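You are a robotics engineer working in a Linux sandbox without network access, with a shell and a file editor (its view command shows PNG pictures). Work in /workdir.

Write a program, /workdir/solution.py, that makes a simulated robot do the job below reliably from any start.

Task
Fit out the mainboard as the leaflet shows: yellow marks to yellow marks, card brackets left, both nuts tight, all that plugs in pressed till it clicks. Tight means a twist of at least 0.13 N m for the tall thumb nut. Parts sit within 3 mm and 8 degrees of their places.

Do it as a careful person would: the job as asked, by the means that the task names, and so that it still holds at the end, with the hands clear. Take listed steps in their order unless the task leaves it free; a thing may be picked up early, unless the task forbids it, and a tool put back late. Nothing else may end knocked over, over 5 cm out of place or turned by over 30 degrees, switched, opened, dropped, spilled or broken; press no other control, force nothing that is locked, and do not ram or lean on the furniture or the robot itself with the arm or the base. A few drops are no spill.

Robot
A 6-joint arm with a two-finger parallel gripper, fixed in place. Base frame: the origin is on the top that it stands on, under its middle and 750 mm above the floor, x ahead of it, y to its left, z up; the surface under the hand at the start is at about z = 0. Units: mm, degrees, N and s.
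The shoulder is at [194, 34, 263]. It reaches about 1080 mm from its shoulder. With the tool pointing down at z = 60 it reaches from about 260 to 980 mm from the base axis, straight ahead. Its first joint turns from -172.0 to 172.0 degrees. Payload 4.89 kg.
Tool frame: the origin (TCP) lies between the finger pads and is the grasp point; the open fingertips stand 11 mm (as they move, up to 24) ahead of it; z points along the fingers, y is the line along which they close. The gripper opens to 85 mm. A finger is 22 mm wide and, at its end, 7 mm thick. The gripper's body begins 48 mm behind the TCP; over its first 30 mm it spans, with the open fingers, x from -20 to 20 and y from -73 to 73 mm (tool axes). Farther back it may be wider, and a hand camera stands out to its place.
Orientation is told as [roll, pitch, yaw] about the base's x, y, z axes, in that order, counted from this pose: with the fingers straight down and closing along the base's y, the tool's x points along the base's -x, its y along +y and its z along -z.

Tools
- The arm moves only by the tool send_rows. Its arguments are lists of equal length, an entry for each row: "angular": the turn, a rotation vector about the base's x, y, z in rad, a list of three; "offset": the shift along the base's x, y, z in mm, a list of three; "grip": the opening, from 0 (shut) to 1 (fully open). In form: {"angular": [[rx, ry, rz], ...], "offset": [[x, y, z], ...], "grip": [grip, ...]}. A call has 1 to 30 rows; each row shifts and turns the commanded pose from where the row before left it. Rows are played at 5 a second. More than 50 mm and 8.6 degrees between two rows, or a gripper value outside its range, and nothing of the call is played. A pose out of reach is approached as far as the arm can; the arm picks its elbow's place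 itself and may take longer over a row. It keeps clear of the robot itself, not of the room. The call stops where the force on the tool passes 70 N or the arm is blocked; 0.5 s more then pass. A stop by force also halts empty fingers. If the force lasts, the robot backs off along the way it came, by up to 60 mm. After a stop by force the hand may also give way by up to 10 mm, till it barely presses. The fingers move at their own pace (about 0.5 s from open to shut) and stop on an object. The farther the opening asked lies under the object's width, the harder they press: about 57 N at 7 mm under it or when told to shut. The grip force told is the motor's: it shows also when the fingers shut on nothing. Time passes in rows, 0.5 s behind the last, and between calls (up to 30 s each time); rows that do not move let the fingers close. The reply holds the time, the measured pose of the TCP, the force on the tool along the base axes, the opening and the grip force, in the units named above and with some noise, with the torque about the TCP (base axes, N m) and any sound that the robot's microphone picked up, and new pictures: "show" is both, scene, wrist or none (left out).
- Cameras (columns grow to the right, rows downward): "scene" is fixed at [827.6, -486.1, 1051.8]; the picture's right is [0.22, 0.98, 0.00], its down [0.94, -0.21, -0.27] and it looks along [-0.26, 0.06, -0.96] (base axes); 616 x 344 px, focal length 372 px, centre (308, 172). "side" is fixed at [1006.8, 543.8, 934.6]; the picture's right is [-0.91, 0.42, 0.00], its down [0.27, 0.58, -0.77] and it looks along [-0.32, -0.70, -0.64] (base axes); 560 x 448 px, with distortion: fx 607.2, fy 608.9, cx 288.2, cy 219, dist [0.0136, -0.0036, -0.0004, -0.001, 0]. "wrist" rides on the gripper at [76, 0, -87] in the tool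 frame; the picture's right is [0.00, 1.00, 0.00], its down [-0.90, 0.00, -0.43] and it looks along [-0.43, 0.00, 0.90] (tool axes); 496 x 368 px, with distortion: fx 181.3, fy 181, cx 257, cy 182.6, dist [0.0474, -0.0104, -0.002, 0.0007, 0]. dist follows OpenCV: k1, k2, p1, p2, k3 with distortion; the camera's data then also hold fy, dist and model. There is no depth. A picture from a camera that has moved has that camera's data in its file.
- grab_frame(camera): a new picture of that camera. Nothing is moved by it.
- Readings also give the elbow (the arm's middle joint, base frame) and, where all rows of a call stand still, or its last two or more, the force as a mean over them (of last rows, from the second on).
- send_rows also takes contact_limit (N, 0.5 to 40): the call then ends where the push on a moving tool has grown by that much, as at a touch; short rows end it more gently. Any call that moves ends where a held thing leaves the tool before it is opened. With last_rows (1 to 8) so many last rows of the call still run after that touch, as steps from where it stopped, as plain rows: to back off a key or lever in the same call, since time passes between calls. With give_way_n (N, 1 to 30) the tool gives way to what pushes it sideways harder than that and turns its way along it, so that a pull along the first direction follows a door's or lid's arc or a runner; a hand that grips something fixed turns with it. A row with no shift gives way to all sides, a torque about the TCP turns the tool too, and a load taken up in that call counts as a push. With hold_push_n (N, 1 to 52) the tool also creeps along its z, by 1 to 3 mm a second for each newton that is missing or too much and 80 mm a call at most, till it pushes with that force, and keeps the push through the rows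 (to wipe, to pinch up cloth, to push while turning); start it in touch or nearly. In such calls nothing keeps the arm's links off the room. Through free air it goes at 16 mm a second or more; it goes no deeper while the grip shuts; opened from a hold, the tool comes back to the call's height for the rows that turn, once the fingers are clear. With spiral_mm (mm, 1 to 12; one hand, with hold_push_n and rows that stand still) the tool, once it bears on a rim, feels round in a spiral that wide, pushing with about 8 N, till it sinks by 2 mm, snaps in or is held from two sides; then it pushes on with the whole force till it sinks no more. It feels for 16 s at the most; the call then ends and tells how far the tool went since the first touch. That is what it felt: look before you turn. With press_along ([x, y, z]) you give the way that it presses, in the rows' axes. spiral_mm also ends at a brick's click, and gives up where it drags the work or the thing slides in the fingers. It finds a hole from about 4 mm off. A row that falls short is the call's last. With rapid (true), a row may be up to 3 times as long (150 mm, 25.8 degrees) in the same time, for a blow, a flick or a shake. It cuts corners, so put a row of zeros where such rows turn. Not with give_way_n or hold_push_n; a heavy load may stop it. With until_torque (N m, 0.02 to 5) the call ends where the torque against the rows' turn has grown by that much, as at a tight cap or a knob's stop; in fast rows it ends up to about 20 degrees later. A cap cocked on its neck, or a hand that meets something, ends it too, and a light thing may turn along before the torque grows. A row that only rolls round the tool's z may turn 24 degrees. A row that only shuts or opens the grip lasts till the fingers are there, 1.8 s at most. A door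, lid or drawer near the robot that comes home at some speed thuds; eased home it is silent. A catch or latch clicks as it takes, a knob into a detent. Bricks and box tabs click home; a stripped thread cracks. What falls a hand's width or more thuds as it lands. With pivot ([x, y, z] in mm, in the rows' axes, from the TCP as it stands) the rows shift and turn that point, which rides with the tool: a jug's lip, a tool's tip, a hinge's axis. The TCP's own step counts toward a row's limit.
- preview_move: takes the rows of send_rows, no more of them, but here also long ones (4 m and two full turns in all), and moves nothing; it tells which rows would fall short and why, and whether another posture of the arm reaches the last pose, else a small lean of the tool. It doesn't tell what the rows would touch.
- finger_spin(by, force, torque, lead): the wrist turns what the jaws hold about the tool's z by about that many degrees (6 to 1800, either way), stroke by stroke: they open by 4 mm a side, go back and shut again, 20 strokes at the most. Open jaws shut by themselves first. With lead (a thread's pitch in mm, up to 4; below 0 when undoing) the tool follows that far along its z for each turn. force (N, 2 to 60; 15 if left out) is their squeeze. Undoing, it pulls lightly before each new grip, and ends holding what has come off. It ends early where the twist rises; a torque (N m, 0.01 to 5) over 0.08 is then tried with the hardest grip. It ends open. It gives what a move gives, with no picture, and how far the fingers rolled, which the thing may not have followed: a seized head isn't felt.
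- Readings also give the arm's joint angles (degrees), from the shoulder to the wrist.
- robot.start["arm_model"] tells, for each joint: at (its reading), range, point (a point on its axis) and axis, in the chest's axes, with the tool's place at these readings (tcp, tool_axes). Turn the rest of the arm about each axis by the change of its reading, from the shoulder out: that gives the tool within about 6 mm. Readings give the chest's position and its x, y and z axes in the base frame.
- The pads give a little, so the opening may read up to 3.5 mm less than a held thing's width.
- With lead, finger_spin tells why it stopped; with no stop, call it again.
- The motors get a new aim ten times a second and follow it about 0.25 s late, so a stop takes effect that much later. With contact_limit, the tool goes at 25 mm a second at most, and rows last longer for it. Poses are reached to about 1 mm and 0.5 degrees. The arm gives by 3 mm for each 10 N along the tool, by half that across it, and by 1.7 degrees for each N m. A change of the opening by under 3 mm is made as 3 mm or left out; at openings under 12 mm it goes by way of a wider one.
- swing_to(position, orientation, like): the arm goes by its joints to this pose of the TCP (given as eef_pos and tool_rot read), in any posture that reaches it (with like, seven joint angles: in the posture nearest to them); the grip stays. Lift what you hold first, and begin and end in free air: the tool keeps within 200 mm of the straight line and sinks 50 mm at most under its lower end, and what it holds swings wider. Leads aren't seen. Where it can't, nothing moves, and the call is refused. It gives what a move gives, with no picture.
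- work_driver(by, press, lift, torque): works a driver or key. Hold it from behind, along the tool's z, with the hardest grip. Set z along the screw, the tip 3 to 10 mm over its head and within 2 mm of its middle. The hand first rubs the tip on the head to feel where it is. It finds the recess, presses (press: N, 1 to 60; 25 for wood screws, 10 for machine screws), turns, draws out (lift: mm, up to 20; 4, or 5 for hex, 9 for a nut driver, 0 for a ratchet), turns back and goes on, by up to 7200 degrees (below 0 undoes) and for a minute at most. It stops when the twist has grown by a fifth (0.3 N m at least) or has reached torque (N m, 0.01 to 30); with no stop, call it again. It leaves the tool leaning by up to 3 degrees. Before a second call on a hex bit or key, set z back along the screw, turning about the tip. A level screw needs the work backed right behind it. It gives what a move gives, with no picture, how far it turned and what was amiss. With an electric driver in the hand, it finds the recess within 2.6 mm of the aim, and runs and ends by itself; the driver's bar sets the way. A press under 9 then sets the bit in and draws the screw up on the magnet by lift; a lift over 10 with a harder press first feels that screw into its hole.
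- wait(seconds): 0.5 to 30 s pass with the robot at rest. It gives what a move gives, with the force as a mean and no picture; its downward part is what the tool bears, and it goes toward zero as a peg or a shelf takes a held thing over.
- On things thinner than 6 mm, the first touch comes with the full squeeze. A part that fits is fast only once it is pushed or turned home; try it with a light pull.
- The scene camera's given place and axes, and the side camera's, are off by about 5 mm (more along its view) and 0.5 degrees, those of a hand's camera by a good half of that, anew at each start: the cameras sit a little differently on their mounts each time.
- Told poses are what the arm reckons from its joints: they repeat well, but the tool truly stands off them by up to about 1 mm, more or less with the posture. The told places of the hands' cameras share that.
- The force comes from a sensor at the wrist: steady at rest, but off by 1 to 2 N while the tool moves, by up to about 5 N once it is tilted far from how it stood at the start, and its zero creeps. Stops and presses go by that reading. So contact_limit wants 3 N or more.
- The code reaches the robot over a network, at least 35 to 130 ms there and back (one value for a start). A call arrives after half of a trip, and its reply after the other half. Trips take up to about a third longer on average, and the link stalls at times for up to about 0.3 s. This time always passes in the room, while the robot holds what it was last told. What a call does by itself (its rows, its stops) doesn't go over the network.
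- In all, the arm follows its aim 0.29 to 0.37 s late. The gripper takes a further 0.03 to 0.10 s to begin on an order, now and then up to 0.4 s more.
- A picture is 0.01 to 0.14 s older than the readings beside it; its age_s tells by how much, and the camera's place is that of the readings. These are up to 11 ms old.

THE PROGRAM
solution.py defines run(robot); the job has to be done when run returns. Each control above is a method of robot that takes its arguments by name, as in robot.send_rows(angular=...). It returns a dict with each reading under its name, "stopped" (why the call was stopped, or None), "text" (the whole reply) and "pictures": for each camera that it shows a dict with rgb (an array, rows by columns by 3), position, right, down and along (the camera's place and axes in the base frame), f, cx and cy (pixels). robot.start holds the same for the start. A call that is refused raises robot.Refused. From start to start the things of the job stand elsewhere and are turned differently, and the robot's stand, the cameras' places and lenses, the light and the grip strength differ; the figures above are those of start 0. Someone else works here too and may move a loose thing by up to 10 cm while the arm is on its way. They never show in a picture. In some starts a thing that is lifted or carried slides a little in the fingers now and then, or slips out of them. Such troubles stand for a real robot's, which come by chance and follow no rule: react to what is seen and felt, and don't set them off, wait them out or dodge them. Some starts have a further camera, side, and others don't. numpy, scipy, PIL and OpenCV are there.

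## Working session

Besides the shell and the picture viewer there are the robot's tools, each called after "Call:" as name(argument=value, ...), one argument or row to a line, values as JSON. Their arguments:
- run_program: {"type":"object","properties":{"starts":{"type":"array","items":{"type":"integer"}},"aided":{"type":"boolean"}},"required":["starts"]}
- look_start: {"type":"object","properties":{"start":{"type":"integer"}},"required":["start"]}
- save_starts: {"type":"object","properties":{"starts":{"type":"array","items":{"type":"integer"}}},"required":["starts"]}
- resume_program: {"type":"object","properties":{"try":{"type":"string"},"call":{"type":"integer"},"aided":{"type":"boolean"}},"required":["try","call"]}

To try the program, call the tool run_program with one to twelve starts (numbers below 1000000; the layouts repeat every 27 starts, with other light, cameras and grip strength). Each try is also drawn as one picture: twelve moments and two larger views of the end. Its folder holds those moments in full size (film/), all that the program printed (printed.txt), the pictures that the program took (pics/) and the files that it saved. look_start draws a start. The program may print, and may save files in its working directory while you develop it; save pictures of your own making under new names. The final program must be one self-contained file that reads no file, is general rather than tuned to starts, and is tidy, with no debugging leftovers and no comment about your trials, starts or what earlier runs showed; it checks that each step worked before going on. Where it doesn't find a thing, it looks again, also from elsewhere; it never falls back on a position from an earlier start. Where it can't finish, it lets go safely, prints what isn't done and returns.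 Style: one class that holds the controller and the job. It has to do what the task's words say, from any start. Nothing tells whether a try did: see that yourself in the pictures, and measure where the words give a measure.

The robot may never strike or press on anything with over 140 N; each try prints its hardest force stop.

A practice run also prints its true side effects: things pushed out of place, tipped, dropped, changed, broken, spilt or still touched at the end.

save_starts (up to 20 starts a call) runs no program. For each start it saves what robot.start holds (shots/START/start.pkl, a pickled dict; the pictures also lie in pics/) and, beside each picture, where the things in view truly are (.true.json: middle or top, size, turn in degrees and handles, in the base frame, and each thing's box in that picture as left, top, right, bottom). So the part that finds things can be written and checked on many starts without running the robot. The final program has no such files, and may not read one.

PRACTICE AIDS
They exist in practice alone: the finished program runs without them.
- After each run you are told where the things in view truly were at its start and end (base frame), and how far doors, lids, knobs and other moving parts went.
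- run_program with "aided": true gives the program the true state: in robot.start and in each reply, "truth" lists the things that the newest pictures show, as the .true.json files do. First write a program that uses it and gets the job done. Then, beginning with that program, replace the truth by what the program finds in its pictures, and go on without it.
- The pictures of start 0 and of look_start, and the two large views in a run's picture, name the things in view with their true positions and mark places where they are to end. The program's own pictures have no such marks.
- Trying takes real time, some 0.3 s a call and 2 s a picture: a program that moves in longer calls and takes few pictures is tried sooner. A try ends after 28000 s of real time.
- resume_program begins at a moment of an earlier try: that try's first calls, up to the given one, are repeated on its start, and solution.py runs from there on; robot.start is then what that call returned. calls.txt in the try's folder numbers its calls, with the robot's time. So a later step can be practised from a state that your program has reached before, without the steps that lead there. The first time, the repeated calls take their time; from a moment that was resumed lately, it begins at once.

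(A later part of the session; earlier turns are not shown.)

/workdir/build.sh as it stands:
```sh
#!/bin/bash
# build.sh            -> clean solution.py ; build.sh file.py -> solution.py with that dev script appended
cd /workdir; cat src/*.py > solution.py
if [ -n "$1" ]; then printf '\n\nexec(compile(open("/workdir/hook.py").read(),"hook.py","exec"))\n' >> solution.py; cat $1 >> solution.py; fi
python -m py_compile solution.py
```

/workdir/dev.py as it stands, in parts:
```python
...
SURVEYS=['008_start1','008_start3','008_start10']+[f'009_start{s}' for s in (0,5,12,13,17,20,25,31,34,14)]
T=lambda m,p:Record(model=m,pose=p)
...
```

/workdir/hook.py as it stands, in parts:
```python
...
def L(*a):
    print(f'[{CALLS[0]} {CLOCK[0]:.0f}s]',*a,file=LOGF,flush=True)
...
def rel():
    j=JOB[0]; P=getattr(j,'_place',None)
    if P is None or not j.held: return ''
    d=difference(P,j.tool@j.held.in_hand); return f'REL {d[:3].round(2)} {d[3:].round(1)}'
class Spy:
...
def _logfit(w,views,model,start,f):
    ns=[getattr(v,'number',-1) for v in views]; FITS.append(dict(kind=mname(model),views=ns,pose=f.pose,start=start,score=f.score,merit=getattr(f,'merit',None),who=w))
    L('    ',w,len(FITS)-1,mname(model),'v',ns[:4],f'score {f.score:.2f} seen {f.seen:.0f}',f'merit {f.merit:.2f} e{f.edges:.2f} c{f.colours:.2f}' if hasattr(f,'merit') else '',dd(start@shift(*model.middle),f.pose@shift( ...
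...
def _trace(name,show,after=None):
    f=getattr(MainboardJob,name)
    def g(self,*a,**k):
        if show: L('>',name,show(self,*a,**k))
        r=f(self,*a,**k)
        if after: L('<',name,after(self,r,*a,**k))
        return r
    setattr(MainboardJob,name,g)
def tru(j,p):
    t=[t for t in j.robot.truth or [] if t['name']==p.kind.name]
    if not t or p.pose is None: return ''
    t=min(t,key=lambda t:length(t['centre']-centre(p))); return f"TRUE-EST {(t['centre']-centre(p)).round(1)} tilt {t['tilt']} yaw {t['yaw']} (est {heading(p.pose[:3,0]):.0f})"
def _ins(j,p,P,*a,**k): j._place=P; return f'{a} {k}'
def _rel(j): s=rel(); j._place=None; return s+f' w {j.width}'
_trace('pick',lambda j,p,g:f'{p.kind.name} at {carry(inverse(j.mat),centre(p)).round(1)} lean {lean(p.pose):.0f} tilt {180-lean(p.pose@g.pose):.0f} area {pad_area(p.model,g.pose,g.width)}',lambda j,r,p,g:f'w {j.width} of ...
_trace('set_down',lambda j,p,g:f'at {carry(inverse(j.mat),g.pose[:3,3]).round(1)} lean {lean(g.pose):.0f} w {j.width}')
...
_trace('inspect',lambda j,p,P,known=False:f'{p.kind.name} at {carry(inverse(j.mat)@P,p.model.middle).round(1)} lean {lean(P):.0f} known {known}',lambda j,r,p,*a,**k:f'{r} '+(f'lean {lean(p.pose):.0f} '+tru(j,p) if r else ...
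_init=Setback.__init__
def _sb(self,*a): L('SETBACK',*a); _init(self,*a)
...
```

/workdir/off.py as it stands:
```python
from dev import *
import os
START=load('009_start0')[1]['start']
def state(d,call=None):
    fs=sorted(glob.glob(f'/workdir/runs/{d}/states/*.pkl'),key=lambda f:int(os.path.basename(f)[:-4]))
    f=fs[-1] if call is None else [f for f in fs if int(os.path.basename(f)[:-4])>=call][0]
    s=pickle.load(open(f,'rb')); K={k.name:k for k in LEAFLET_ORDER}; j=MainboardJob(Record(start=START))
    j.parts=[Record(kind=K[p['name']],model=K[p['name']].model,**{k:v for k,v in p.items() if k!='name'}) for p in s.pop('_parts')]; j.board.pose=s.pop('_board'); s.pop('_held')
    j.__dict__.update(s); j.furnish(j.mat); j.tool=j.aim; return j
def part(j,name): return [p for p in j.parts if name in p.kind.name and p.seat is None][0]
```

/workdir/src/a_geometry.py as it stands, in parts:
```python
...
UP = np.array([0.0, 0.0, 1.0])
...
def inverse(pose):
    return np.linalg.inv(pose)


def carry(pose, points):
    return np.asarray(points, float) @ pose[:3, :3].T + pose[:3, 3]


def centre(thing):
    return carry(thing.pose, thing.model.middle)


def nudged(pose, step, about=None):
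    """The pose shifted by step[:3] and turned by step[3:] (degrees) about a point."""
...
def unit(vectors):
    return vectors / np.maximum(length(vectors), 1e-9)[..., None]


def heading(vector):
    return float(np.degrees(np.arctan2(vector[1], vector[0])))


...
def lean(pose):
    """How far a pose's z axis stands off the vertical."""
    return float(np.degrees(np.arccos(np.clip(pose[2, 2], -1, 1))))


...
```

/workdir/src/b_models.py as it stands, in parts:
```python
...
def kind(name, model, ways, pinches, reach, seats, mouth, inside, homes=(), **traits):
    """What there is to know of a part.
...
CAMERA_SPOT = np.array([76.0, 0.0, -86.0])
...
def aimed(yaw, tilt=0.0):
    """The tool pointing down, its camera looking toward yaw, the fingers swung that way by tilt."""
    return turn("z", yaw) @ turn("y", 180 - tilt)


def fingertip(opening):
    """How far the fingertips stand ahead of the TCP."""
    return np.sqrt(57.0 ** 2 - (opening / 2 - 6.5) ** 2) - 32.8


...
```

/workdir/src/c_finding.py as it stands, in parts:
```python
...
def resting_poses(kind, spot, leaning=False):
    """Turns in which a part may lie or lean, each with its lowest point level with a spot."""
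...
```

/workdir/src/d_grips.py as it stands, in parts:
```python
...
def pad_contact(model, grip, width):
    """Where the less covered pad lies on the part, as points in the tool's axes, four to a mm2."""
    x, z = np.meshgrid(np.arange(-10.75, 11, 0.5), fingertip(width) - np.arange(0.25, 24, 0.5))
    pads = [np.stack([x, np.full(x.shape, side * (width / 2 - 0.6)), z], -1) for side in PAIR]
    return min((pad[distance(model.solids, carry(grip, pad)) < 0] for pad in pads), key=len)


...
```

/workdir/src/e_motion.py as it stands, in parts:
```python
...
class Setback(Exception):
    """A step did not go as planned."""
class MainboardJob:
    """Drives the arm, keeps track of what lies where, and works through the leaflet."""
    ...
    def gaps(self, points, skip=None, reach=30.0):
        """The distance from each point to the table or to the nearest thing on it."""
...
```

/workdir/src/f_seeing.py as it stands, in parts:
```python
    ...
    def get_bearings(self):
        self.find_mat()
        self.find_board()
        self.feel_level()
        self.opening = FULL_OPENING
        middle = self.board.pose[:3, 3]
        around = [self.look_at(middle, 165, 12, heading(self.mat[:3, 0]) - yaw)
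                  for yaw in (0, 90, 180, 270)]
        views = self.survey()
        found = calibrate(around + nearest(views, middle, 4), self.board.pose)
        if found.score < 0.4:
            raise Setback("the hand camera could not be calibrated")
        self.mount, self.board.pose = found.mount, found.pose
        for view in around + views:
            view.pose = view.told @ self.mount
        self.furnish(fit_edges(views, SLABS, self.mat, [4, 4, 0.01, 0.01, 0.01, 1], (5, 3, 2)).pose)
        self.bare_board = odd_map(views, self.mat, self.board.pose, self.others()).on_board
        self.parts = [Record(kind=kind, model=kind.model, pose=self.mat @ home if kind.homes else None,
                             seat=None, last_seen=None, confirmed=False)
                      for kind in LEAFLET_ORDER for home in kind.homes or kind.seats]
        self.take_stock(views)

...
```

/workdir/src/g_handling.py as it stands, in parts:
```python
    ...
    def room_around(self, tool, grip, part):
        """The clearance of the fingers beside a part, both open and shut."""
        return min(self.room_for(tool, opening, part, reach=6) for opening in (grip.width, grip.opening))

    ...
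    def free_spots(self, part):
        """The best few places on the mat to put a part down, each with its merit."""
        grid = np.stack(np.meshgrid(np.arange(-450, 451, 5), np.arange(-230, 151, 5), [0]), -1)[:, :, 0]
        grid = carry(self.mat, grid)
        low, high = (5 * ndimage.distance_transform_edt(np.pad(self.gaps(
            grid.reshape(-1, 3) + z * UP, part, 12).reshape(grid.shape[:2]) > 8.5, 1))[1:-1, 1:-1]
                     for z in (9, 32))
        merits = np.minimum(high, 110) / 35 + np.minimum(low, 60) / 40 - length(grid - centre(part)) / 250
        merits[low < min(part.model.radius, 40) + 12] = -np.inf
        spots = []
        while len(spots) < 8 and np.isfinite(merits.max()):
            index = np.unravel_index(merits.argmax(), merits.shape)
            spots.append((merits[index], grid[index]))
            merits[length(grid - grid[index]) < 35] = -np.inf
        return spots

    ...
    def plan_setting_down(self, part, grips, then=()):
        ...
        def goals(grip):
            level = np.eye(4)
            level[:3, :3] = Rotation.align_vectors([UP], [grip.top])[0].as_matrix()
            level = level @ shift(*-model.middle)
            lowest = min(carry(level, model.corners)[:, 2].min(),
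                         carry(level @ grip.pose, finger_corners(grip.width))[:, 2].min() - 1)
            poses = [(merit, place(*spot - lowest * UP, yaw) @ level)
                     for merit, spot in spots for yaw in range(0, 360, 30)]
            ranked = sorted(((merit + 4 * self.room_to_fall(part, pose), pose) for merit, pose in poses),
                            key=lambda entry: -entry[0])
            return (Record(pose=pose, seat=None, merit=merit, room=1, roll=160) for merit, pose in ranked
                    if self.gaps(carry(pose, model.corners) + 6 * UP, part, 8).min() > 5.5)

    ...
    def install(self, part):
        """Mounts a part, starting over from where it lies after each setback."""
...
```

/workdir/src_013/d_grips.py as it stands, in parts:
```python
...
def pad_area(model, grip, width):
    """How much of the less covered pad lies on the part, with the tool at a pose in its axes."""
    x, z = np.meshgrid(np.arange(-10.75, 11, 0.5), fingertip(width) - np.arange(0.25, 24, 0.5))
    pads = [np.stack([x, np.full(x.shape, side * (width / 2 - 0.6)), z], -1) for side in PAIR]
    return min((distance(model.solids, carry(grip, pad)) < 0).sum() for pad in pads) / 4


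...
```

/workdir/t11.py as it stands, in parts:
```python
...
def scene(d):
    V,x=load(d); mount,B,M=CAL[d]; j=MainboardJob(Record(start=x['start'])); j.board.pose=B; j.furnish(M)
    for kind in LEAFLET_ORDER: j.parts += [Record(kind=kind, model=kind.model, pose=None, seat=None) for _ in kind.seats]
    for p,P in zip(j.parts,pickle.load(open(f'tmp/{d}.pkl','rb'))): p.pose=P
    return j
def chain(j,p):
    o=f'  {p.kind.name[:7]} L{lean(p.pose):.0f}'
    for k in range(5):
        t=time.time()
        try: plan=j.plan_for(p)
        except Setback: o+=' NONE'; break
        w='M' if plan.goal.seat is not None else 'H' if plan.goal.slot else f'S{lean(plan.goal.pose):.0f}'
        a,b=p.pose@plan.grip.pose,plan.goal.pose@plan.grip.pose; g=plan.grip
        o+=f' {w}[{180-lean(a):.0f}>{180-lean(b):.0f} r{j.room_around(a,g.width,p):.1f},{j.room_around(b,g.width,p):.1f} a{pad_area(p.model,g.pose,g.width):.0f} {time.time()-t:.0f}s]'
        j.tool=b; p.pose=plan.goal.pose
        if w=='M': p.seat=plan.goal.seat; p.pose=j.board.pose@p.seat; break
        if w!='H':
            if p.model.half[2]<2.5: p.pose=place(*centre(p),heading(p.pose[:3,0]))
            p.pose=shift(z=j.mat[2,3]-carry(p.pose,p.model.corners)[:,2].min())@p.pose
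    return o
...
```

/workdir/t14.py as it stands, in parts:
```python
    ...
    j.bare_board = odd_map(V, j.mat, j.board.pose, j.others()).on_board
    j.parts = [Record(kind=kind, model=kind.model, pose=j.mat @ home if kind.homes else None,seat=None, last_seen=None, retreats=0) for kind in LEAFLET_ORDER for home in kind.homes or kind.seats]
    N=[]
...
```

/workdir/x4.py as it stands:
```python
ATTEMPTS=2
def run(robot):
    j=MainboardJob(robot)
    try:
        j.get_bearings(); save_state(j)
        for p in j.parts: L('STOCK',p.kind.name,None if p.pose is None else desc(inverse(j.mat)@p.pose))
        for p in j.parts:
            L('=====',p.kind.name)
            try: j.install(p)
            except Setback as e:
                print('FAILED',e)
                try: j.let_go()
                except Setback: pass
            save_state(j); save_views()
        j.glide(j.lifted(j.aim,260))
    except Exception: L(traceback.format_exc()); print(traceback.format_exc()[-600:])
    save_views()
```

```bash
cd /workdir; python - <<'E'
import re
h=open('hook.py').read()
a=h.index("def _ins(j,p,P"); b=h.index("_init=Setback.__init__")
h=h[:a]+'''def _ins(j,p,seat): j._place=j.board.pose@seat; return ''
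def _rel(j): s=rel(); j._place=None; return s+f' w {j.width}'
_trace('pick',lambda j,p,g:f'{p.kind.name} at {carry(inverse(j.mat),centre(p)).round(1)} lean {lean(p.pose):.0f} tilt {180-lean(p.pose@g.pose):.0f} area {len(pad_contact(p.model,g.pose,g.width))/4:.0f} room {g.room:.1f}',lambda j,r,p,g:f'w {j.width} of {g.width} {tru(j,p)}')
_trace('set_down',lambda j,p,P:f'at {carry(inverse(j.mat),P[:3,3]).round(1)} lean {lean(P):.0f} w {j.width}')
_trace('mount_part',lambda j,p,s:f'tilt {180-lean(j.board.pose@s@inverse(p.in_hand)):.0f} w {j.width} seat {s[:2,3]} spin {heading(s[:3,0]):.0f}')
_trace('insert',_ins); _trace('release',_rel); _trace('press_home',lambda j,p:f'seat z {p.pose[2,3]:.2f} top+tip {p.pose[2,3]+p.model.corners[:,2].max()+fingertip(0):.2f}',lambda j,r,p:f'height {r:.2f} clicked {j.clicked}')
_trace('line_up',None,lambda j,r,p,g:rel()); _trace('let_go',lambda j:f'held {j.held and j.held.kind.name} w {j.width}'); _trace('find_again',lambda j,p:p.kind.name)
_trace('sits',None,lambda j,r,p,s:f'{r} clicked {j.clicked} {tru(j,p)}'); _trace('is_caught',None,lambda j,r:r); _trace('tighten',None,lambda j,r,*a:r)
_trace('inspect',lambda j,p,P,known=False:f'{p.kind.name} at {carry(inverse(j.mat)@P,p.model.middle).round(1)} lean {lean(P):.0f} known {known}',lambda j,r,p,*a,**k:f'{r} '+(f'lean {lean(p.pose):.0f} '+tru(j,p) if r else ''))
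_fih=fit_in_hand
def fit_in_hand(view,model,pose,*a,**k):
    DEPTH[0]+=1
    try: f=_fih(view,model,pose,*a,**k)
    finally: DEPTH[0]-=1
    _logfit('inhand',[view],model,pose,f); return f
_psu=plus_side_up
def plus_side_up(views,pose):
    r=_psu(views,pose); L('plus side up',lean(r)<90); return r
'''+h[b:]
open('hook.py','w').write(h)
t=open('t11.py').read()
t=t.replace("'H' if plan.goal.slot else ","").replace("j.room_around(a,g.width,p)","j.room_around(a,g,p)").replace("j.room_around(b,g.width,p)","j.room_around(b,g,p)").replace("pad_area(p.model,g.pose,g.width)","len(pad_contact(p.model,g.pose,g.width))/4").replace("seat=None)","seat=None, confirmed=False, last_seen=None)")
open('t11.py','w').write(t)
t=open('t14.py').read().replace("retreats=0","confirmed=False"); open('t14.py','w').write(t)
E
export OMP_NUM_THREADS=1; (timeout 550 python t11.py 0 1 2 3 4 5 > tmp/a.txt 2>&1 &); timeout 550 python t11.py 6 7 8 9 10 11 12 > tmp/b.txt 2>&1; sleep 5; cat tmp/a.txt tmp/b.txt | sed 's/  */ /g'
```

```text
008_start1
 process L0 M[12>12 r6.6,0.6 a18 0s]; spacer L0 M[0>0 r2.9,3.0 a60 4s]; spacer L2 M[2>0 r2.4,3.0 a60 6s]; socket L0 M[0>0 r8.4,1.4 a110 0s]; heat si L1 M[1>0 r20.2,18.2 a374 0s]; thumb n L90 S0[47>45 r2.8,22.6 a43 1s] M[0>0 r32.0,8.4 a105 0s]; thumb n L91 S0[43>48 r0.9,22.6 a105 1s] M[0>0 r32.0,4.8 a105 0s]; fan L1 M[1>0 r5.9,2.3 a286 1s]; memory L0 M[0>0 r34.2,5.6 a341 1s]; memory L0 M[0>0 r33.8,2.1 a341 1s]; memory L1 M[1>0 r33.7,5.6 a341 1s]; memory L1 M[1>0 r33.6,2.1 a341 1s]; coin ce L0 M[6>6 r4.1,0.8 a22 14s]; chipset L0 M[3>3 r12.8,2.0 a208 0s]; boot st L2 M[2>0 r36.3,14.5 a360 1s]; power s L179 S90[44>45 r0.8,1.0 a108 1s] S0[45>45 r1.1,1.0 a116 1s] M[9>9 r15.0,3.7 a134 0s]; beeper L94 S0[46>48 r0.9,1.0 a60 1s] M[9>9 r15.0,3.4 a60 3s]; graphic L1 M[1>0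 r5.1,63.7 a506 1s]; sound c L2 M[2>0 r53.4,7.1 a506 1s]; network L2 M[2>0 r53.6,2.2 a506 1s];41
008_start3
 process L1 M[22>21 r6.5,0.6 a11 0s]; spacer L1 M[1>0 r2.8,3.0 a60 5s]; spacer L0 M[0>0 r2.9,3.0 a60 4s]; socket L0 M[9>9 r8.6,1.4 a73 0s]; heat si L1 M[1>0 r20.7,18.2 a374 0s]; thumb n L89 S90[15>0 r1.2,12.6 a116 2s] S0[45>45 r1.1,1.2 a112 0s] M[0>0 r32.0,8.4 a105 0s]; thumb n L89 S0[49>42 r1.2,2.4 a53 1s] M[0>0 r32.0,4.8 a105 0s]; fan L1 M[1>0 r12.1,2.3 a286 1s]; memory L1 M[1>0 r33.6,5.6 a341 1s]; memory L1 M[1>0 r33.4,2.1 a341 2s]; memory L0 M[0>0 r34.0,5.6 a341 1s]; memory L1 M[1>0 r33.7,2.1 a341 1s]; coin ce L1 M[9>9 r3.9,1.3 a20 13s]; chipset L0 M[0>0 r12.6,2.0 a220 1s]; boot st L3 M[3>0 r36.7,14.5 a360 1s]; power s L92 S0[47>45 r0.9,1.0 a104 1s] M[9>9 r15.0,3.7 a134 1s]; beeper L92 S0[47>45 r0.9,1.0 a56 1s] M[12>12 r15.0,3.5 a59 4s]; graphic L2 M[2>0 r5.8,63.7 a506 1s]; sound c L2 M[2>0 r53.9,7.2 a506 1s]; network L2 M[4>3 r53.6,2.2 a496 1s];42
008_start10
 process L1 M[9>9 r6.0,0.6 a24 0s]; spacer L0 M[0>0 r3.2,3.0 a60 5s]; spacer L1 M[8>9 r3.5,3.0 a48 10s]; socket L0 M[0>0 r8.1,1.4 a110 1s]; heat si L1 M[1>0 r19.8,18.2 a374 0s]; thumb n L89 S0[46>45 r1.2,5.9 a62 1s] M[0>0 r32.0,8.4 a105 0s]; thumb n L0 M[0>0 r39.7,5.1 a105 0s]; fan L0 M[0>0 r12.1,2.3 a286 1s]; memory L1 M[1>0 r33.9,5.6 a341 1s]; memory L0 M[0>0 r33.9,2.1 a341 1s]; memory L0 M[0>0 r34.4,5.6 a341 1s]; memory L0 M[0>0 r34.4,2.1 a341 1s]; coin ce L0 M[0>0 r4.0,0.7 a24 12s]; chipset L1 M[1>0 r12.7,2.0 a220 1s]; boot st L2 M[2>0 r36.6,14.5 a180 1s]; power s L95 S0[50>45 r0.9,1.0 a98 0s] M[0>0 r15.0,3.1 a154 0s]; beeper L57 M[39>18 r1.2,10.4 a11 0s]; graphic L1 M[4>3 r7.8,63.7 a496 1s]; sound c L2 M[2>0 r53.8,7.2 a506 1s]; network L3 M[3>0 r53.3,2.2 a506 1s];40
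009_start0
 process L0 M[9>9 r6.6,0.6 a24 0s]; spacer L1 M[1>0 r3.3,3.0 a60 3s]; spacer L1 M[8>9 r3.4,3.0 a48 12s]; socket L0 M[0>0 r8.8,1.4 a110 1s]; heat si L2 M[2>0 r19.7,18.2 a374 0s]; thumb n L91 S0[40>51 r0.9,3.3 a102 1s] M[0>0 r32.0,4.8 a105 0s]; thumb n L87 S0[33>54 r1.8,23.5 a63 1s] M[0>0 r32.0,5.5 a105 0s]; fan L0 M[0>0 r12.2,2.3 a286 1s]; memory L1 M[1>0 r33.8,5.6 a341 1s]; memory L0 M[0>0 r33.6,2.1 a341 1s]; memory L1 M[1>0 r33.4,5.6 a341 1s]; memory L1 M[1>0 r33.4,2.1 a341 1s]; coin ce L0 M[0>0 r4.0,0.7 a24 13s]; chipset L1 M[1>0 r12.5,2.0 a220 1s]; boot st L2 M[2>0 r36.3,14.5 a360 1s]; power s L93 S90[3>3 r0.9,2.2 a146 1s] S0[45>45 r1.1,1.0 a116 0s] M[0>0 r15.0,3.1 a154 0s]; beeper L89 S90[4>3 r0.8,1.0 a79 1s] S0[48>42 r1.1,1.0 a63 0s] M[0>0 r15.0,3.6 a69 2s]; graphic L2 M[2>0 r9.3,63.7 a506 1s]; sound c L2 M[2>0 r53.7,7.1 a506 1s]; network L2 M[2>0 r54.0,2.1 a506 1s];45
009_start5
 process L2 M[11>12 r6.0,0.6 a18 0s]; spacer L2 M[2>3 r3.8,3.0 a54 5s]; spacer L1 M[8>9 r3.4,3.0 a48 11s]; socket L0 M[0>0 r8.3,1.4 a110 0s]; heat si L2 M[2>0 r13.7,18.2 a374 0s]; thumb n L72 S0[39>33 r2.5,25.1 a107 1s] M[0>0 r32.0,4.8 a105 0s]; thumb n L96 S0[48>48 r0.9,22.1 a108 0s] M[0>0 r32.0,4.8 a105 0s]; fan L1 M[1>0 r12.1,2.3 a286 1s]; memory L0 M[0>0 r33.5,5.6 a341 1s]; memory L0 M[0>0 r33.5,2.1 a341 1s]; memory L0 M[0>0 r34.1,5.6 a341 1s]; memory L1 M[1>0 r33.9,2.1 a341 1s]; coin ce L1 M[1>0 r4.0,0.7 a24 14s]; chipset L175 S90[44>42 r0.9,1.0 a234 1s] S0[45>45 r1.1,1.0 a225 0s] M[0>0 r12.0,2.0 a220 1s]; boot st L2 M[2>0 r36.4,14.5 a360 1s]; power s L91 S0[46>45 r0.9,1.0 a109 0s] M[0>0 r15.0,3.1 a154 0s]; beeper L88 S0[46>42 r0.9,1.3 a61 1s] M[0>0 r15.0,3.6 a69 2s]; graphic L2 M[2>0 r6.8,63.7 a506 1s]; sound c L2 M[2>0 r53.9,7.2 a506 1s]; network L2 M[2>0 r53.5,2.2 a506 1s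];47
009_start12
 process L0 M[15>15 r6.7,0.6 a14 0s]; spacer L0 M[0>0 r3.0,3.0 a60 5s]; socket L0 M[0>0 r8.5,1.4 a110 0s]; heat si L1 M[1>0 r19.9,18.2 a374 0s]; thumb n L91 S0[50>42 r1.8,1.4 a79 1s] M[0>0 r32.0,8.4 a105 0s]; thumb n L88 S0[42>48 r1.2,23.3 a60 1s] M[0>0 r32.0,8.4 a105 0s]; fan L0 M[0>0 r6.0,2.3 a286 1s]; memory L1 M[1>0 r33.5,5.6 a341 1s]; memory L1 M[1>0 r34.2,2.1 a341 1s]; memory L1 M[1>0 r33.2,5.6 a341 1s]; memory L1 M[1>0 r33.1,2.1 a341 1s]; coin ce L1 M[9>9 r3.9,1.3 a20 16s]; chipset L1 M[1>0 r6.0,2.0 a220 1s]; boot st L2 M[2>0 r36.1,14.5 a360 1s]; power s L96 S0[48>48 r0.9,1.0 a100 1s] M[9>9 r15.0,3.7 a134 1s]; beeper L91 S0[49>42 r0.8,1.0 a64 1s] M[12>12 r15.0,3.5 a59 4s]; graphic L2 M[2>0 r8.3,63.7 a506 0s]; sound c L3 M[3>0 r54.2,7.1 a506 1s]; network L2 M[2>0 r54.1,2.2 a506 1s];39
009_start13
 process L2 M[9>9 r6.2,0.6 a24 0s]; spacer L2 M[2>0 r2.8,3.0 a60 5s]; spacer L2 M[8>9 r3.2,3.0 a48 9s]; socket L0 M[0>0 r8.3,1.4 a110 0s]; heat si L2 M[2>0 r13.9,18.2 a374 0s]; thumb n L97 S0[48>51 r1.2,21.2 a59 0s] M[0>0 r32.0,8.4 a105 0s]; thumb n L91 S0[40>51 r1.8,22.7 a81 1s] M[0>0 r32.0,4.8 a105 0s]; fan L0 M[0>0 r12.0,2.3 a286 1s]; memory L0 M[0>0 r33.5,5.6 a341 1s]; memory L1 M[1>0 r33.4,2.1 a341 1s]; memory L0 M[0>0 r34.0,5.6 a341 1s]; memory L1 M[1>0 r33.7,2.1 a341 1s]; coin ce L0 M[0>0 r4.0,0.7 a24 12s]; chipset L178 S90[43>45 r1.6,1.0 a236 0s] S0[45>45 r1.1,1.0 a225 0s] M[0>0 r12.0,2.0 a220 1s]; boot st L2 M[2>0 r36.0,14.5 a180 1s]; power s L74 S0[42>33 r1.2,3.8 a104 0s] M[0>0 r15.0,3.1 a154 0s]; beeper L90 S0[36>54 r0.8,1.1 a63 0s] M[0>0 r15.0,3.6 a69 2s]; graphic L2 M[2>0 r8.6,63.7 a506 1s]; sound c L2 M[2>0 r54.3,7.2 a506 1s]; network L2 M[2>0 r53.7,2.2 a506 1s];42
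009_start17
 process L1 M[12>12 r6.2,0.6 a18 0s]; spacer L79 S0[46>33 r0.9,1.0 a40 1s] M[0>0 r3.1,3.0 a60 5s]; spacer L0 M[9>9 r3.1,3.0 a48 13s]; socket L0 M[0>0 r8.3,1.4 a110 0s]; heat si L1 M[1>0 r19.5,18.2 a374 0s]; thumb n L90 S0[45>45 r0.9,22.6 a104 1s] M[0>0 r32.0,4.8 a105 0s]; thumb n L91 S0[45>48 r1.2,22.5 a50 1s] M[0>0 r32.0,6.1 a105 0s]; fan L1 M[1>0 r5.7,2.3 a286 1s]; memory L1 M[1>0 r33.9,5.6 a341 1s]; memory L1 M[1>0 r33.7,2.1 a341 1s]; memory L1 M[1>0 r33.3,5.6 a341 1s]; memory L1 M[1>0 r33.5,2.1 a341 1s]; coin ce L0 M[0>0 r4.0,0.7 a24 13s]; chipset L0 M[0>0 r12.6,2.0 a220 1s]; boot st L1 M[1>0 r37.2,14.5 a180 1s]; power s L92 S0[47>45 r0.9,1.0 a117 0s] M[0>0 r15.0,3.1 a154 0s]; beeper L92 S0[47>45 r0.9,1.0 a59 1s] M[0>0 r15.0,3.6 a69 2s]; graphic L2 M[2>0 r8.3,63.7 a506 1s]; sound c L2 M[2>0 r53.8,7.1 a506 1s]; network L2 M[2>0 r53.7,2.2 a506 1s];47
009_start20
 process L1 M[11>12 r6.2,0.6 a18 0s]; spacer L1 M[5>6 r3.4,3.0 a51 3s]; spacer L1 M[13>12 r3.2,3.0 a47 2s]; socket L1 M[1>0 r8.9,1.4 a110 0s]; heat si L1 M[1>0 r14.7,18.2 a374 0s]; thumb n L90 S0[44>48 r1.2,1.6 a53 1s] M[0>0 r32.0,4.8 a105 0s]; thumb n L86 S0[43>45 r1.2,23.5 a62 1s] M[0>0 r32.0,5.1 a105 0s]; fan L1 M[1>0 r5.8,2.3 a286 0s]; memory L0 M[0>0 r34.0,5.6 a341 1s]; memory L1 M[1>0 r33.6,2.1 a341 1s]; memory L1 M[1>0 r33.6,5.6 a341 1s]; memory L1 M[1>0 r33.6,2.1 a341 1s]; coin ce L0 M[0>0 r4.0,0.7 a24 13s]; chipset L0 M[0>0 r12.6,2.0 a220 1s]; boot st L2 M[2>0 r36.2,14.5 a360 1s]; power s L92 S0[44>48 r0.9,1.0 a103 0s] M[0>0 r15.0,3.1 a154 0s]; beeper L50 M[50>0 r1.8,6.4 a51 1s]; graphic L1 M[3>3 r7.6,63.7 a496 1s]; sound c L2 M[2>0 r53.7,7.2 a506 1s]; network L2 M[2>0 r53.6,2.2 a506 1s];32
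009_start25
 process L0 M[12>12 r6.2,0.6 a18 0s]; spacer L0 M[0>0 r3.4,3.0 a60 5s]; spacer L0 M[9>9 r3.0,3.0 a48 13s]; socket L0 M[0>0 r8.4,1.4 a110 0s]; heat si L1 M[1>0 r14.6,18.2 a374 0s]; thumb n L101 S0[47>54 r0.9,11.1 a109 0s] M[0>0 r32.0,8.4 a105 0s]; thumb n L179 S90[49>42 r2.4,1.0 a61 4s] S0[45>45 r1.1,22.7 a112 1s] M[0>0 r32.0,4.8 a105 0s]; fan L1 M[1>0 r5.8,2.3 a286 1s]; memory L0 M[0>0 r34.3,5.6 a341 1s]; memory L0 M[0>0 r34.7,2.1 a341 1s]; memory L0 M[0>0 r34.1,5.6 a341 1s]; memory L0 M[0>0 r34.2,2.1 a341 1s]; coin ce L0 M[0>0 r4.0,0.7 a24 13s]; chipset L179 S90[44>45 r1.7,1.0 a236 0s] S0[45>45 r1.1,1.0 a225 0s] M[0>0 r12.0,2.0 a220 1s]; boot st L2 M[2>0 r36.3,14.5 a180 1s]; power s L89 S0[38>51 r1.2,1.3 a43 0s] M[0>0 r15.0,3.1 a154 1s]; beeper L178 S90[49>39 r1.4,1.0 a48 2s] S0[45>45 r1.1,1.0 a62 0s] M[0>0 r15.0,3.6 a69 2s]; graphic L3 M[3>0 r53.2,63.7 a506 1s]; sound c L2 M[2>0 r54.0,7.1 a506 1s]; network L2 M[2>0 r53.7,2.1 a506 1s];53
009_start31
 process L2 M[10>12 r6.1,0.6 a18 0s]; spacer L1 M[1>0 r3.0,3.0 a60 5s]; spacer L1 M[8>9 r3.6,3.0 a48 11s]; socket L0 M[0>0 r8.9,1.4 a110 0s]; heat si L1 M[1>0 r14.6,18.2 a374 0s]; thumb n L92 S0[40>54 r1.2,22.5 a53 1s] M[0>0 r32.0,8.4 a105 0s]; thumb n L92 S0[49>45 r1.2,6.2 a52 1s] M[0>0 r32.0,5.1 a105 0s]; fan L0 M[0>0 r12.0,2.3 a286 1s]; memory L0 M[0>0 r33.6,5.6 a341 1s]; memory L1 M[1>0 r33.7,2.1 a341 1s]; memory L0 M[0>0 r34.1,5.6 a341 1s]; memory L1 M[1>0 r33.9,2.1 a341 1s]; coin ce L1 M[1>0 r4.0,0.7 a24 13s]; chipset L1 M[1>0 r12.8,2.0 a220 1s]; boot st L2 M[2>0 r36.8,14.5 a360 1s]; power s L89 S90[5>3 r1.8,14.3 a92 1s] S0[45>45 r1.1,1.0 a144 0s] M[0>0 r15.0,3.1 a154 1s]; beeper L91 S0[43>48 r0.9,1.0 a62 1s] M[0>0 r15.0,3.6 a69 2s]; graphic L2 M[2>0 r6.5,63.7 a506 1s]; sound c L2 M[2>0 r54.0,7.2 a506 1s];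 network L3 M[3>0 r53.4,2.2 a506 1s];46
009_start34
 process L2 M[10>12 r6.2,0.6 a18 0s]; spacer L2 M[2>0 r1.3,3.0 a60 5s]; spacer L2 M[7>9 r3.2,3.0 a48 3s]; socket L0 M[0>0 r8.3,1.4 a110 0s]; heat si L1 M[1>0 r14.3,18.2 a374 0s]; thumb n L98 S90[15>9 r1.2,12.5 a96 2s] S0[42>48 r1.1,4.5 a108 0s] M[0>0 r32.0,8.4 a105 0s]; thumb n L97 S0[49>48 r2.8,20.8 a28 1s] M[0>0 r32.0,4.8 a105 0s]; fan L0 M[0>0 r12.1,2.3 a286 1s]; memory L0 M[0>0 r33.8,5.6 a341 1s]; memory L0 M[0>0 r33.8,2.1 a341 1s]; memory L0 M[0>0 r33.7,5.6 a341 1s]; memory L1 M[1>0 r33.4,2.1 a341 1s]; coin ce L0 M[0>0 r4.0,0.7 a24 12s]; chipset L0 M[0>0 r12.6,2.0 a220 1s]; boot st L2 M[2>0 r36.6,14.5 a180 1s]; power s L96 S0[48>48 r0.9,1.0 a119 0s] M[0>0 r15.0,3.1 a154 0s]; beeper L91 S0[40>51 r0.9,1.0 a61 0s] M[0>0 r15.0,3.6 a69 2s]; graphic L2 M[2>0 r5.4,63.7 a506 1s]; sound c L2 M[2>0 r54.1,7.1 a506 1s]; network L2 M[2>0 r53.8,2.2 a506 1s];37
009_start14
 process L0 M[0>0 r6.6,0.6 a33 0s]; spacer L1 M[1>0 r3.0,3.0 a60 5s]; spacer L1 M[8>9 r3.4,3.0 a48 4s]; socket L0 M[0>0 r8.8,1.4 a110 1s]; heat si L1 M[1>0 r19.8,18.2 a374 0s]; thumb n L90 S0[45>45 r0.9,22.7 a104 1s] M[0>0 r32.0,4.8 a105 0s]; thumb n L91 S0[37>54 r1.3,5.1 a82 1s] M[0>0 r32.0,4.8 a105 0s]; fan L1 M[1>0 r12.1,2.3 a286 1s]; memory L1 M[1>0 r34.0,5.6 a341 1s]; memory L0 M[0>0 r33.8,2.1 a341 1s]; memory L0 M[0>0 r33.5,5.6 a341 1s]; memory L0 M[0>0 r33.5,2.1 a341 1s]; coin ce L0 M[0>0 r4.0,0.7 a24 13s]; chipset L179 S90[45>45 r3.1,1.0 a58 1s] S0[48>42 r2.8,1.0 a105 0s] M[0>0 r12.0,2.0 a220 1s]; boot st L2 M[2>0 r36.4,14.5 a360 1s]; power s L91 S0[46>45 r1.8,1.0 a25 0s] M[0>0 r15.0,3.1 a154 0s]; beeper L92 S0[47>45 r0.9,1.0 a62 0s] M[0>0 r15.0,3.6 a69 2s]; graphic L2 M[2>0 r7.5,63.7 a506 1s]; sound c L2 M[2>0 r53.7,7.2 a506 1s]; network L2 M[2>0 r54.3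,2.1 a506 1s];38
```

```bash
cd /workdir; cat fake.py | head -80; echo; cat t18.py; python -m pyflakes solution.py 2>&1 | head
```

```text
"kinematic stand-in for dry runs"
import numpy as np,pickle
from scipy.spatial.transform import Rotation as Rot
class Fake:
    def __init__(s,n):
        from t1 import truth
        s.start=pickle.load(open(f'/workdir/shots/{n}/start.pkl','rb')); s.start['truth']=truth(n); s.o=dict(s.start); s.rows=0
    def send_rows(s,angular,offset,grip,**k):
        p=np.array(s.o['eef_pos'],float); R=Rot.from_euler('xyz',s.o['tool_rot'],degrees=True)
        assert len(grip)<=30
        for a,o in zip(angular,offset):
            assert np.linalg.norm(o)<=50 and np.degrees(np.linalg.norm(a))<8.6,(a,o)
            p=p+o; R=Rot.from_rotvec(a)*R; s.rows+=1
        s.o=dict(s.o,eef_pos=p,tool_rot=R.as_euler('xyz',degrees=True),grip_width=grip[-1]*85); return s.o

from off import *
for d,c,n in (('013_start10',433,'boot'),('013_start1',870,'beeper')):
    j=state(d,c); p=part(j,n); print(n,desc(inverse(j.board.pose)@p.pose),carry(inverse(j.board.pose),centre(p)).round(1))
    for pur in ('stand','lay','turn'):
        R=[]
        for g in pinches(p.kind,p.pose[2,:3],pur):
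            R.append(j.room_around(p.pose@g.pose,g.width,p))
        print(pur,len(R),np.round(sorted(R)[-3:],1),len(list(j.grips(p,p.pose,pur))))
python3.13: No module named pyflakes
```

```bash
cd /workdir; export OMP_NUM_THREADS=1; (timeout 570 python t14.py 0 1 2 3 4 5 > tmp/a.txt 2>&1 &); timeout 570 python t14.py 6 7 8 9 10 11 12 > tmp/b.txt 2>&1; sleep 5; cat tmp/a.txt tmp/b.txt | sed 's/  */ /g'
```

```text
008_start1 32s ['thu', 'thu', 'chi', 'pow', 'bee', 'spa', 'spa'] 
008_start3 25s ['thu', 'thu', 'chi', 'pow', 'bee', 'spa', 'spa'] 
008_start10 37s ['hea', 'thu', 'chi', 'pow', 'bee', 'spa', 'spa'] 
009_start0 32s ['hea', 'thu', 'thu', 'chi', 'pow', 'bee', 'spa', 'spa'] 
009_start5 37s ['thu', 'thu', 'chi', 'pow', 'bee', 'spa', 'spa'] 
009_start12 38s ['thu', 'thu', 'chi', 'pow', 'bee', 'spa', 'spa'] spacer at [ 6. -237. 7.] lean 1 d=[156.];
009_start13 32s ['thu', 'thu', 'chi', 'pow', 'bee', 'spa', 'spa'] 
009_start17 38s ['hea', 'thu', 'thu', 'chi', 'pow', 'bee', 'spa', 'spa'] 
009_start20 23s ['fan', 'thu', 'thu', 'chi', 'pow', 'bee', 'spa', 'spa'] 
009_start25 35s ['fan', 'thu', 'thu', 'chi', 'pow', 'bee', 'spa', 'spa'] 
009_start31 46s ['thu', 'thu', 'chi', 'pow', 'bee', 'spa', 'spa'] 
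009_start34 34s ['thu', 'thu', 'chi', 'pow', 'bee', 'spa', 'spa'] 
009_start14 36s ['thu', 'thu', 'chi', 'pow', 'bee', 'spa', 'spa'] 
```

```bash
cd /workdir; cat > fuzz.py <<'E'
"fuzz.py SURVEY SEED: whole job on a kinematic stand-in with random outcomes, to shake out plain errors"
import t11, dev, traceback
from dev import *
rng=np.random.default_rng(int(sys.argv[2])); BAD=float(sys.argv[3]) if len(sys.argv)>3 else .15
j=t11.scene(SURVEYS[int(sys.argv[1])]); start=j.robot.start
class Refused(Exception): pass
class Fake:
    Refused=Refused
    def __init__(s): s.start=start; s.o={k:v for k,v in start.items() if k!='pictures'}; s.T=j.tool.copy(); s.calls=0; s.rows=0; s.w=85
    def out(s,show='none',**k):
        R=s.T@inverse(aimed(0)); r=dict(s.o,eef_pos=s.T[:3,3].tolist(),tool_rot=Rotation.from_matrix(R[:3,:3]).as_euler('xyz',degrees=True).tolist(),grip_width=s.w,stopped=None,pictures={}); r.update(k)
        if show=='wrist':
            p=dict(start['pictures']['wrist']); p['position']=carry(s.T,CAMERA_SPOT)
            for n,a in (('right',(0,1,0)),('down',(-.9,0,-.43)),('along',(-.43,0,.9))): p[n]=s.T[:3,:3]@unit(np.array(a,float))
            r['pictures']={'wrist':p}
        return r
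    def send_rows(s,angular,offset,grip,show='none',**k):
        assert 1<=len(grip)<=30; s.calls+=1; stopped=None; extra={}
        n=len(grip)
        if 'contact_limit' in k and k['contact_limit']!=6 and rng.random()>BAD/2: n=max(n-2,1); stopped='stopped: the force changed'
        if k.get('contact_limit')==6 and rng.random()<BAD/2: n=max(n-3,1); stopped='stopped: the force changed'
        if j.held and rng.random()<BAD/20: stopped='the held thing left the tool'; s.lost=True
        for a,o in list(zip(angular,offset))[:n]:
            assert np.linalg.norm(o)<=50 and np.degrees(np.linalg.norm(a))<8.6,(a,o)
            s.T=nudged(s.T,np.r_[o,np.degrees(a)]); s.rows+=1
        assert 0<=grip[-1]<=1
        s.w=grip[-1]*85
        f=sys._getframe(2)
        if f.f_code.co_name=='set_opening' and f.f_back.f_code.co_name=='pick': s.lost=rng.random()<BAD/2; s.hw=f.f_back.f_locals['grip'].width
        if s.w<getattr(s,'hw',0) and not s.lost and (j.held or f.f_back.f_code.co_name=='pick'): s.w=s.hw-1
        if 'hold_push_n' in k and 'spiral_mm' not in k and rng.random()>BAD*3: extra['heard']='snap'
        return s.out(show,stopped=stopped,**extra)
    def finger_spin(s,**k): s.w=30; return s.out(stopped='torque' if rng.random()<.5 else None,**{'fingers rolled':900})
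j.robot=Fake()
def fit(views,model,pose,*a,**k):
    g=.8 if rng.random()>BAD/2 else .2
    return Record(pose=pose,score=g,merit=g,rank=g,seen=100,edges=g,colours=g)
G=dev.__dict__; G['fit_edges']=fit; G['fit_in_hand']=fit; G['search']=lambda v,m,poses,*a,**k:fit(v,m,poses[0])
G['plus_side_up']=lambda v,p:p
j.bare_board=np.zeros((173,448)); j.find_board=lambda:None
_ins=MainboardJob.inspect
def look_for(lost,views):
    for p in lost:
        sp=j.free_spots(p)[0][1]; P=resting_poses(p.kind,sp); _ins(j,p,P[rng.integers(len(P))])
j.look_for=look_for
si=Setback.__init__
def sb(s,*a): print('(',*a,')',end=' ',flush=True); si(s,*a)
Setback.__init__=sb
for p in j.parts:
    t=time.time(); print(p.kind.name,end=': ')
    try: j.install(p)
    except Setback: pass
    print(f'calls {j.robot.calls} rows {j.robot.rows} {time.time()-t:.0f}s',flush=True)
E
export OMP_NUM_THREADS=1; (timeout 400 python fuzz.py 0 1 0 > tmp/a.txt 2>&1 &); timeout 400 python fuzz.py 3 2 .15 > tmp/b.txt 2>&1; cat tmp/a.txt tmp/b.txt | cut -c1-400
```

```text
processor: calls 13 rows 77 1s
spacer: calls 23 rows 141 4s
spacer: calls 33 rows 213 7s
socket frame: calls 43 rows 282 1s
heat sink: calls 53 rows 346 0s
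thumb nut: calls 76 rows 517 2s
thumb nut: calls 99 rows 672 2s
fan: calls 111 rows 744 1s
processor: calls 13 rows 72 1s
spacer: calls 23 rows 133 4s
spacer: calls 33 rows 198 12s
socket frame: calls 43 rows 254 1s
heat sink: ( the board has been moved ) calls 64 rows 356 1s
thumb nut: ( the grip has the wrong width ) Traceback (most recent call last):
  File "/workdir/fuzz.py", line 51, in <module>
    try: j.install(p)
         ~~~~~~~~~^^^
  File "/workdir/solution.py", line 1865, in install
    self.advance(part)
    ~~~~~~~~~~~~^^^^^^
  File "/workdir/solution.py", line 1852, in advance
    self.find_again(part)
    ~~~~~~~~~~~~~~~^^^^^^
  File "/workdir/solution.py", line 1380, in find_again
    self.look_for([part], views)
    ~~~~~~~~~~~~~^^^^^^^^^^^^^^^
  File "/workdir/fuzz.py", line 44, in look_for
    sp=j.free_spots(p)[0][1]; P=resting_poses(p.kind,sp); _ins(j,p,P[rng.integers(len(P))])
       ~~~~~~~~~~~~^^^
  File "/workdir/solution.py", line 1586, in free_spots
    merits = np.minimum(high, 110) / 35 + np.minimum(low, 60) / 40 - length(grid - centre(part)) / 250
                                                                                   ~~~~~~^^^^^^
  File "/workdir/solution.py", line 49, in centre
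    return carry(thing.pose, thing.model.middle)
  File "/workdir/solution.py", line 45, in carry
    return np.asarray(points, float) @ pose[:3, :3].T + pose[:3, 3]
                                       ~~~~^^^^^^^^
TypeError: 'NoneType' object is not subscriptable
```

```bash
cd /workdir; sed -i 's/        sp=j.free_spots(p)\[0\]\[1\]/        p.pose=j.mat; sp=j.free_spots(p)[0][1]/; s/^import t11, dev, traceback/import t11, dev, traceback, faulthandler, os\nfaulthandler.dump_traceback_later(int(os.environ.get("TO",380)),exit=True)/' fuzz.py; ./build.sh; export OMP_NUM_THREADS=1; cat tmp/a.txt | tail -3;  TO=40 python fuzz.py 0 1 0 2>&1 | tail -22
```

```text
memory stick: calls 131 rows 886 1s
memory stick: calls 141 rows 956 1s
memory stick: calls 151 rows 1035 1s
fan: calls 111 rows 744 1s
memory stick: calls 121 rows 817 2s
memory stick: calls 131 rows 886 1s
memory stick: calls 141 rows 956 1s
memory stick: calls 151 rows 1035 1s
coin cell: calls 164 rows 1120 14s
chipset cooler: calls 174 rows 1190 0s
boot stick: calls 184 rows 1270 1s
Timeout (0:00:40)!
Thread 0x00007f7475eca780 (most recent call first):
  File "/workdir/solution.py", line 45 in carry
  File "/workdir/solution.py", line 1196 in gaps
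  File "/workdir/solution.py", line 1206 in room_for
  File "/workdir/solution.py", line 1525 in <genexpr>
  File "/workdir/solution.py", line 1525 in room_around
  File "/workdir/solution.py", line 1534 in grips
  File "/workdir/solution.py", line 1551 in best_plan
  File "/workdir/solution.py", line 1577 in plan_mounting
  File "/workdir/solution.py", line 1632 in plan_for
  File "/workdir/solution.py", line 1853 in advance
  File "/workdir/solution.py", line 1865 in install
  File "/workdir/fuzz.py", line 52 in <module>
```

```bash
cd /workdir; export OMP_NUM_THREADS=1; tail -5 tmp/a.txt; (TO=500 python fuzz.py 5 3 .3 > tmp/a.txt 2>&1 &); TO=500 python fuzz.py 3 2 .15 > tmp/b.txt 2>&1; sleep 45; cat tmp/a.txt tmp/b.txt | cut -c1-300
```

```text
power switch: calls 219 rows 1520 3s
beeper: calls 247 rows 1781 5s
graphics card: calls 257 rows 1856 1s
sound card: calls 267 rows 1931 1s
network card: calls 278 rows 2011 1s
processor: ( it is not where it was ) ( the grip has the wrong width ) ( it is not where it was ) ( the grip has the wrong width ) ( the fingers met something ) calls 91 rows 544 17s
spacer: calls 131 rows 828 2s
spacer: calls 141 rows 898 5s
socket frame: calls 151 rows 969 1s
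heat sink: ( the fingers met something ) ( the grip has the wrong width ) ( the board has been moved ) calls 191 rows 1171 1s
thumb nut: ( it is not where it was ) ( the board has been moved ) calls 233 rows 1439 3s
thumb nut: ( the fingers met something ) ( the grip has the wrong width ) ( it did not stay where it was put ) calls 296 rows 1816 5s
fan: ( it is not where it was ) calls 312 rows 1902 1s
memory stick: ( the board has been moved ) ( the grip has the wrong width ) ( there is no way to take it ) ( there is no way to take it ) ( there is no way to take it ) processor: calls 13 rows 72 1s
spacer: calls 23 rows 133 4s
spacer: calls 33 rows 198 12s
socket frame: calls 43 rows 254 1s
heat sink: ( the board has been moved ) calls 64 rows 356 1s
thumb nut: ( the grip has the wrong width ) ( it is not where it was ) ( it did not stay where it was put ) ( it did not stay where it was put ) calls 143 rows 833 6s
thumb nut: ( the held thing left the tool ) calls 194 rows 1133 4s
fan: ( the grip has the wrong width ) Traceback (most recent call last):
  File "/workdir/fuzz.py", line 52, in <module>
    try: j.install(p)
         ~~~~~~~~~^^^
  File "/workdir/solution.py", line 1865, in install
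    self.advance(part)
    ~~~~~~~~~~~~^^^^^^
  File "/workdir/solution.py", line 1852, in advance
    self.find_again(part)
    ~~~~~~~~~~~~~~~^^^^^^
  File "/workdir/solution.py", line 1380, in find_again
    self.look_for([part], views)
    ~~~~~~~~~~~~~^^^^^^^^^^^^^^^
  File "/workdir/fuzz.py", line 45, in look_for
    p.pose=j.mat; sp=j.free_spots(p)[0][1]; P=resting_poses(p.kind,sp); _ins(j,p,P[rng.integers(len(P))])
                     ~~~~~~~~~~~~~~~^^^
IndexError: list index out of range
```

```bash
cd /workdir; python - <<'E'
s=open('src/g_handling.py').read()
s=s.replace("merits[low < min(part.model.radius, 40) + 12] = -np.inf","merits[low < min(part.model.half.min() + 12, 30)] = -np.inf")
s=s.replace("if self.gaps(carry(pose, model.corners) + 6 * UP, part, 8).min() > 5.5)","if self.gaps(carry(pose, model.skin) + 6 * UP, part, 8).min() > 5.5)")
open('src/g_handling.py','w').write(s)
s=open('x4.py').read().replace('ATTEMPTS=2','ATTEMPTS=6'); open('x4.py','w').write(s)
E
cat > t22.py <<'E'
"chains from every class of resting pose on open mat"
import t11
from dev import *
j=t11.scene(SURVEYS[3]); names=sys.argv[1:]
for p in j.parts:
    if not any(n in p.kind.name for n in names) or p is not [q for q in j.parts if q.kind is p.kind][0]: 
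        continue
    old=p.pose; seen=set(); print(p.kind.name)
    for P in resting_poses(p.kind,carry(j.mat,(-330,-205,0))):
        key=tuple(np.round(P[2,:3],1))
        if key in seen or np.abs(P[2,:3]).max()<.99: continue
        seen.add(key); p.pose=P; print('   ',key,t11.chain(j,p),flush=True); p.seat=None
    p.pose=old
E
./build.sh x4.py; export OMP_NUM_THREADS=1; (nice timeout 3000 python t22.py proc socket heat fan memory coin boot graph sound netw > tmp/t22.txt 2>&1 &)
```

```text
(no output)
```

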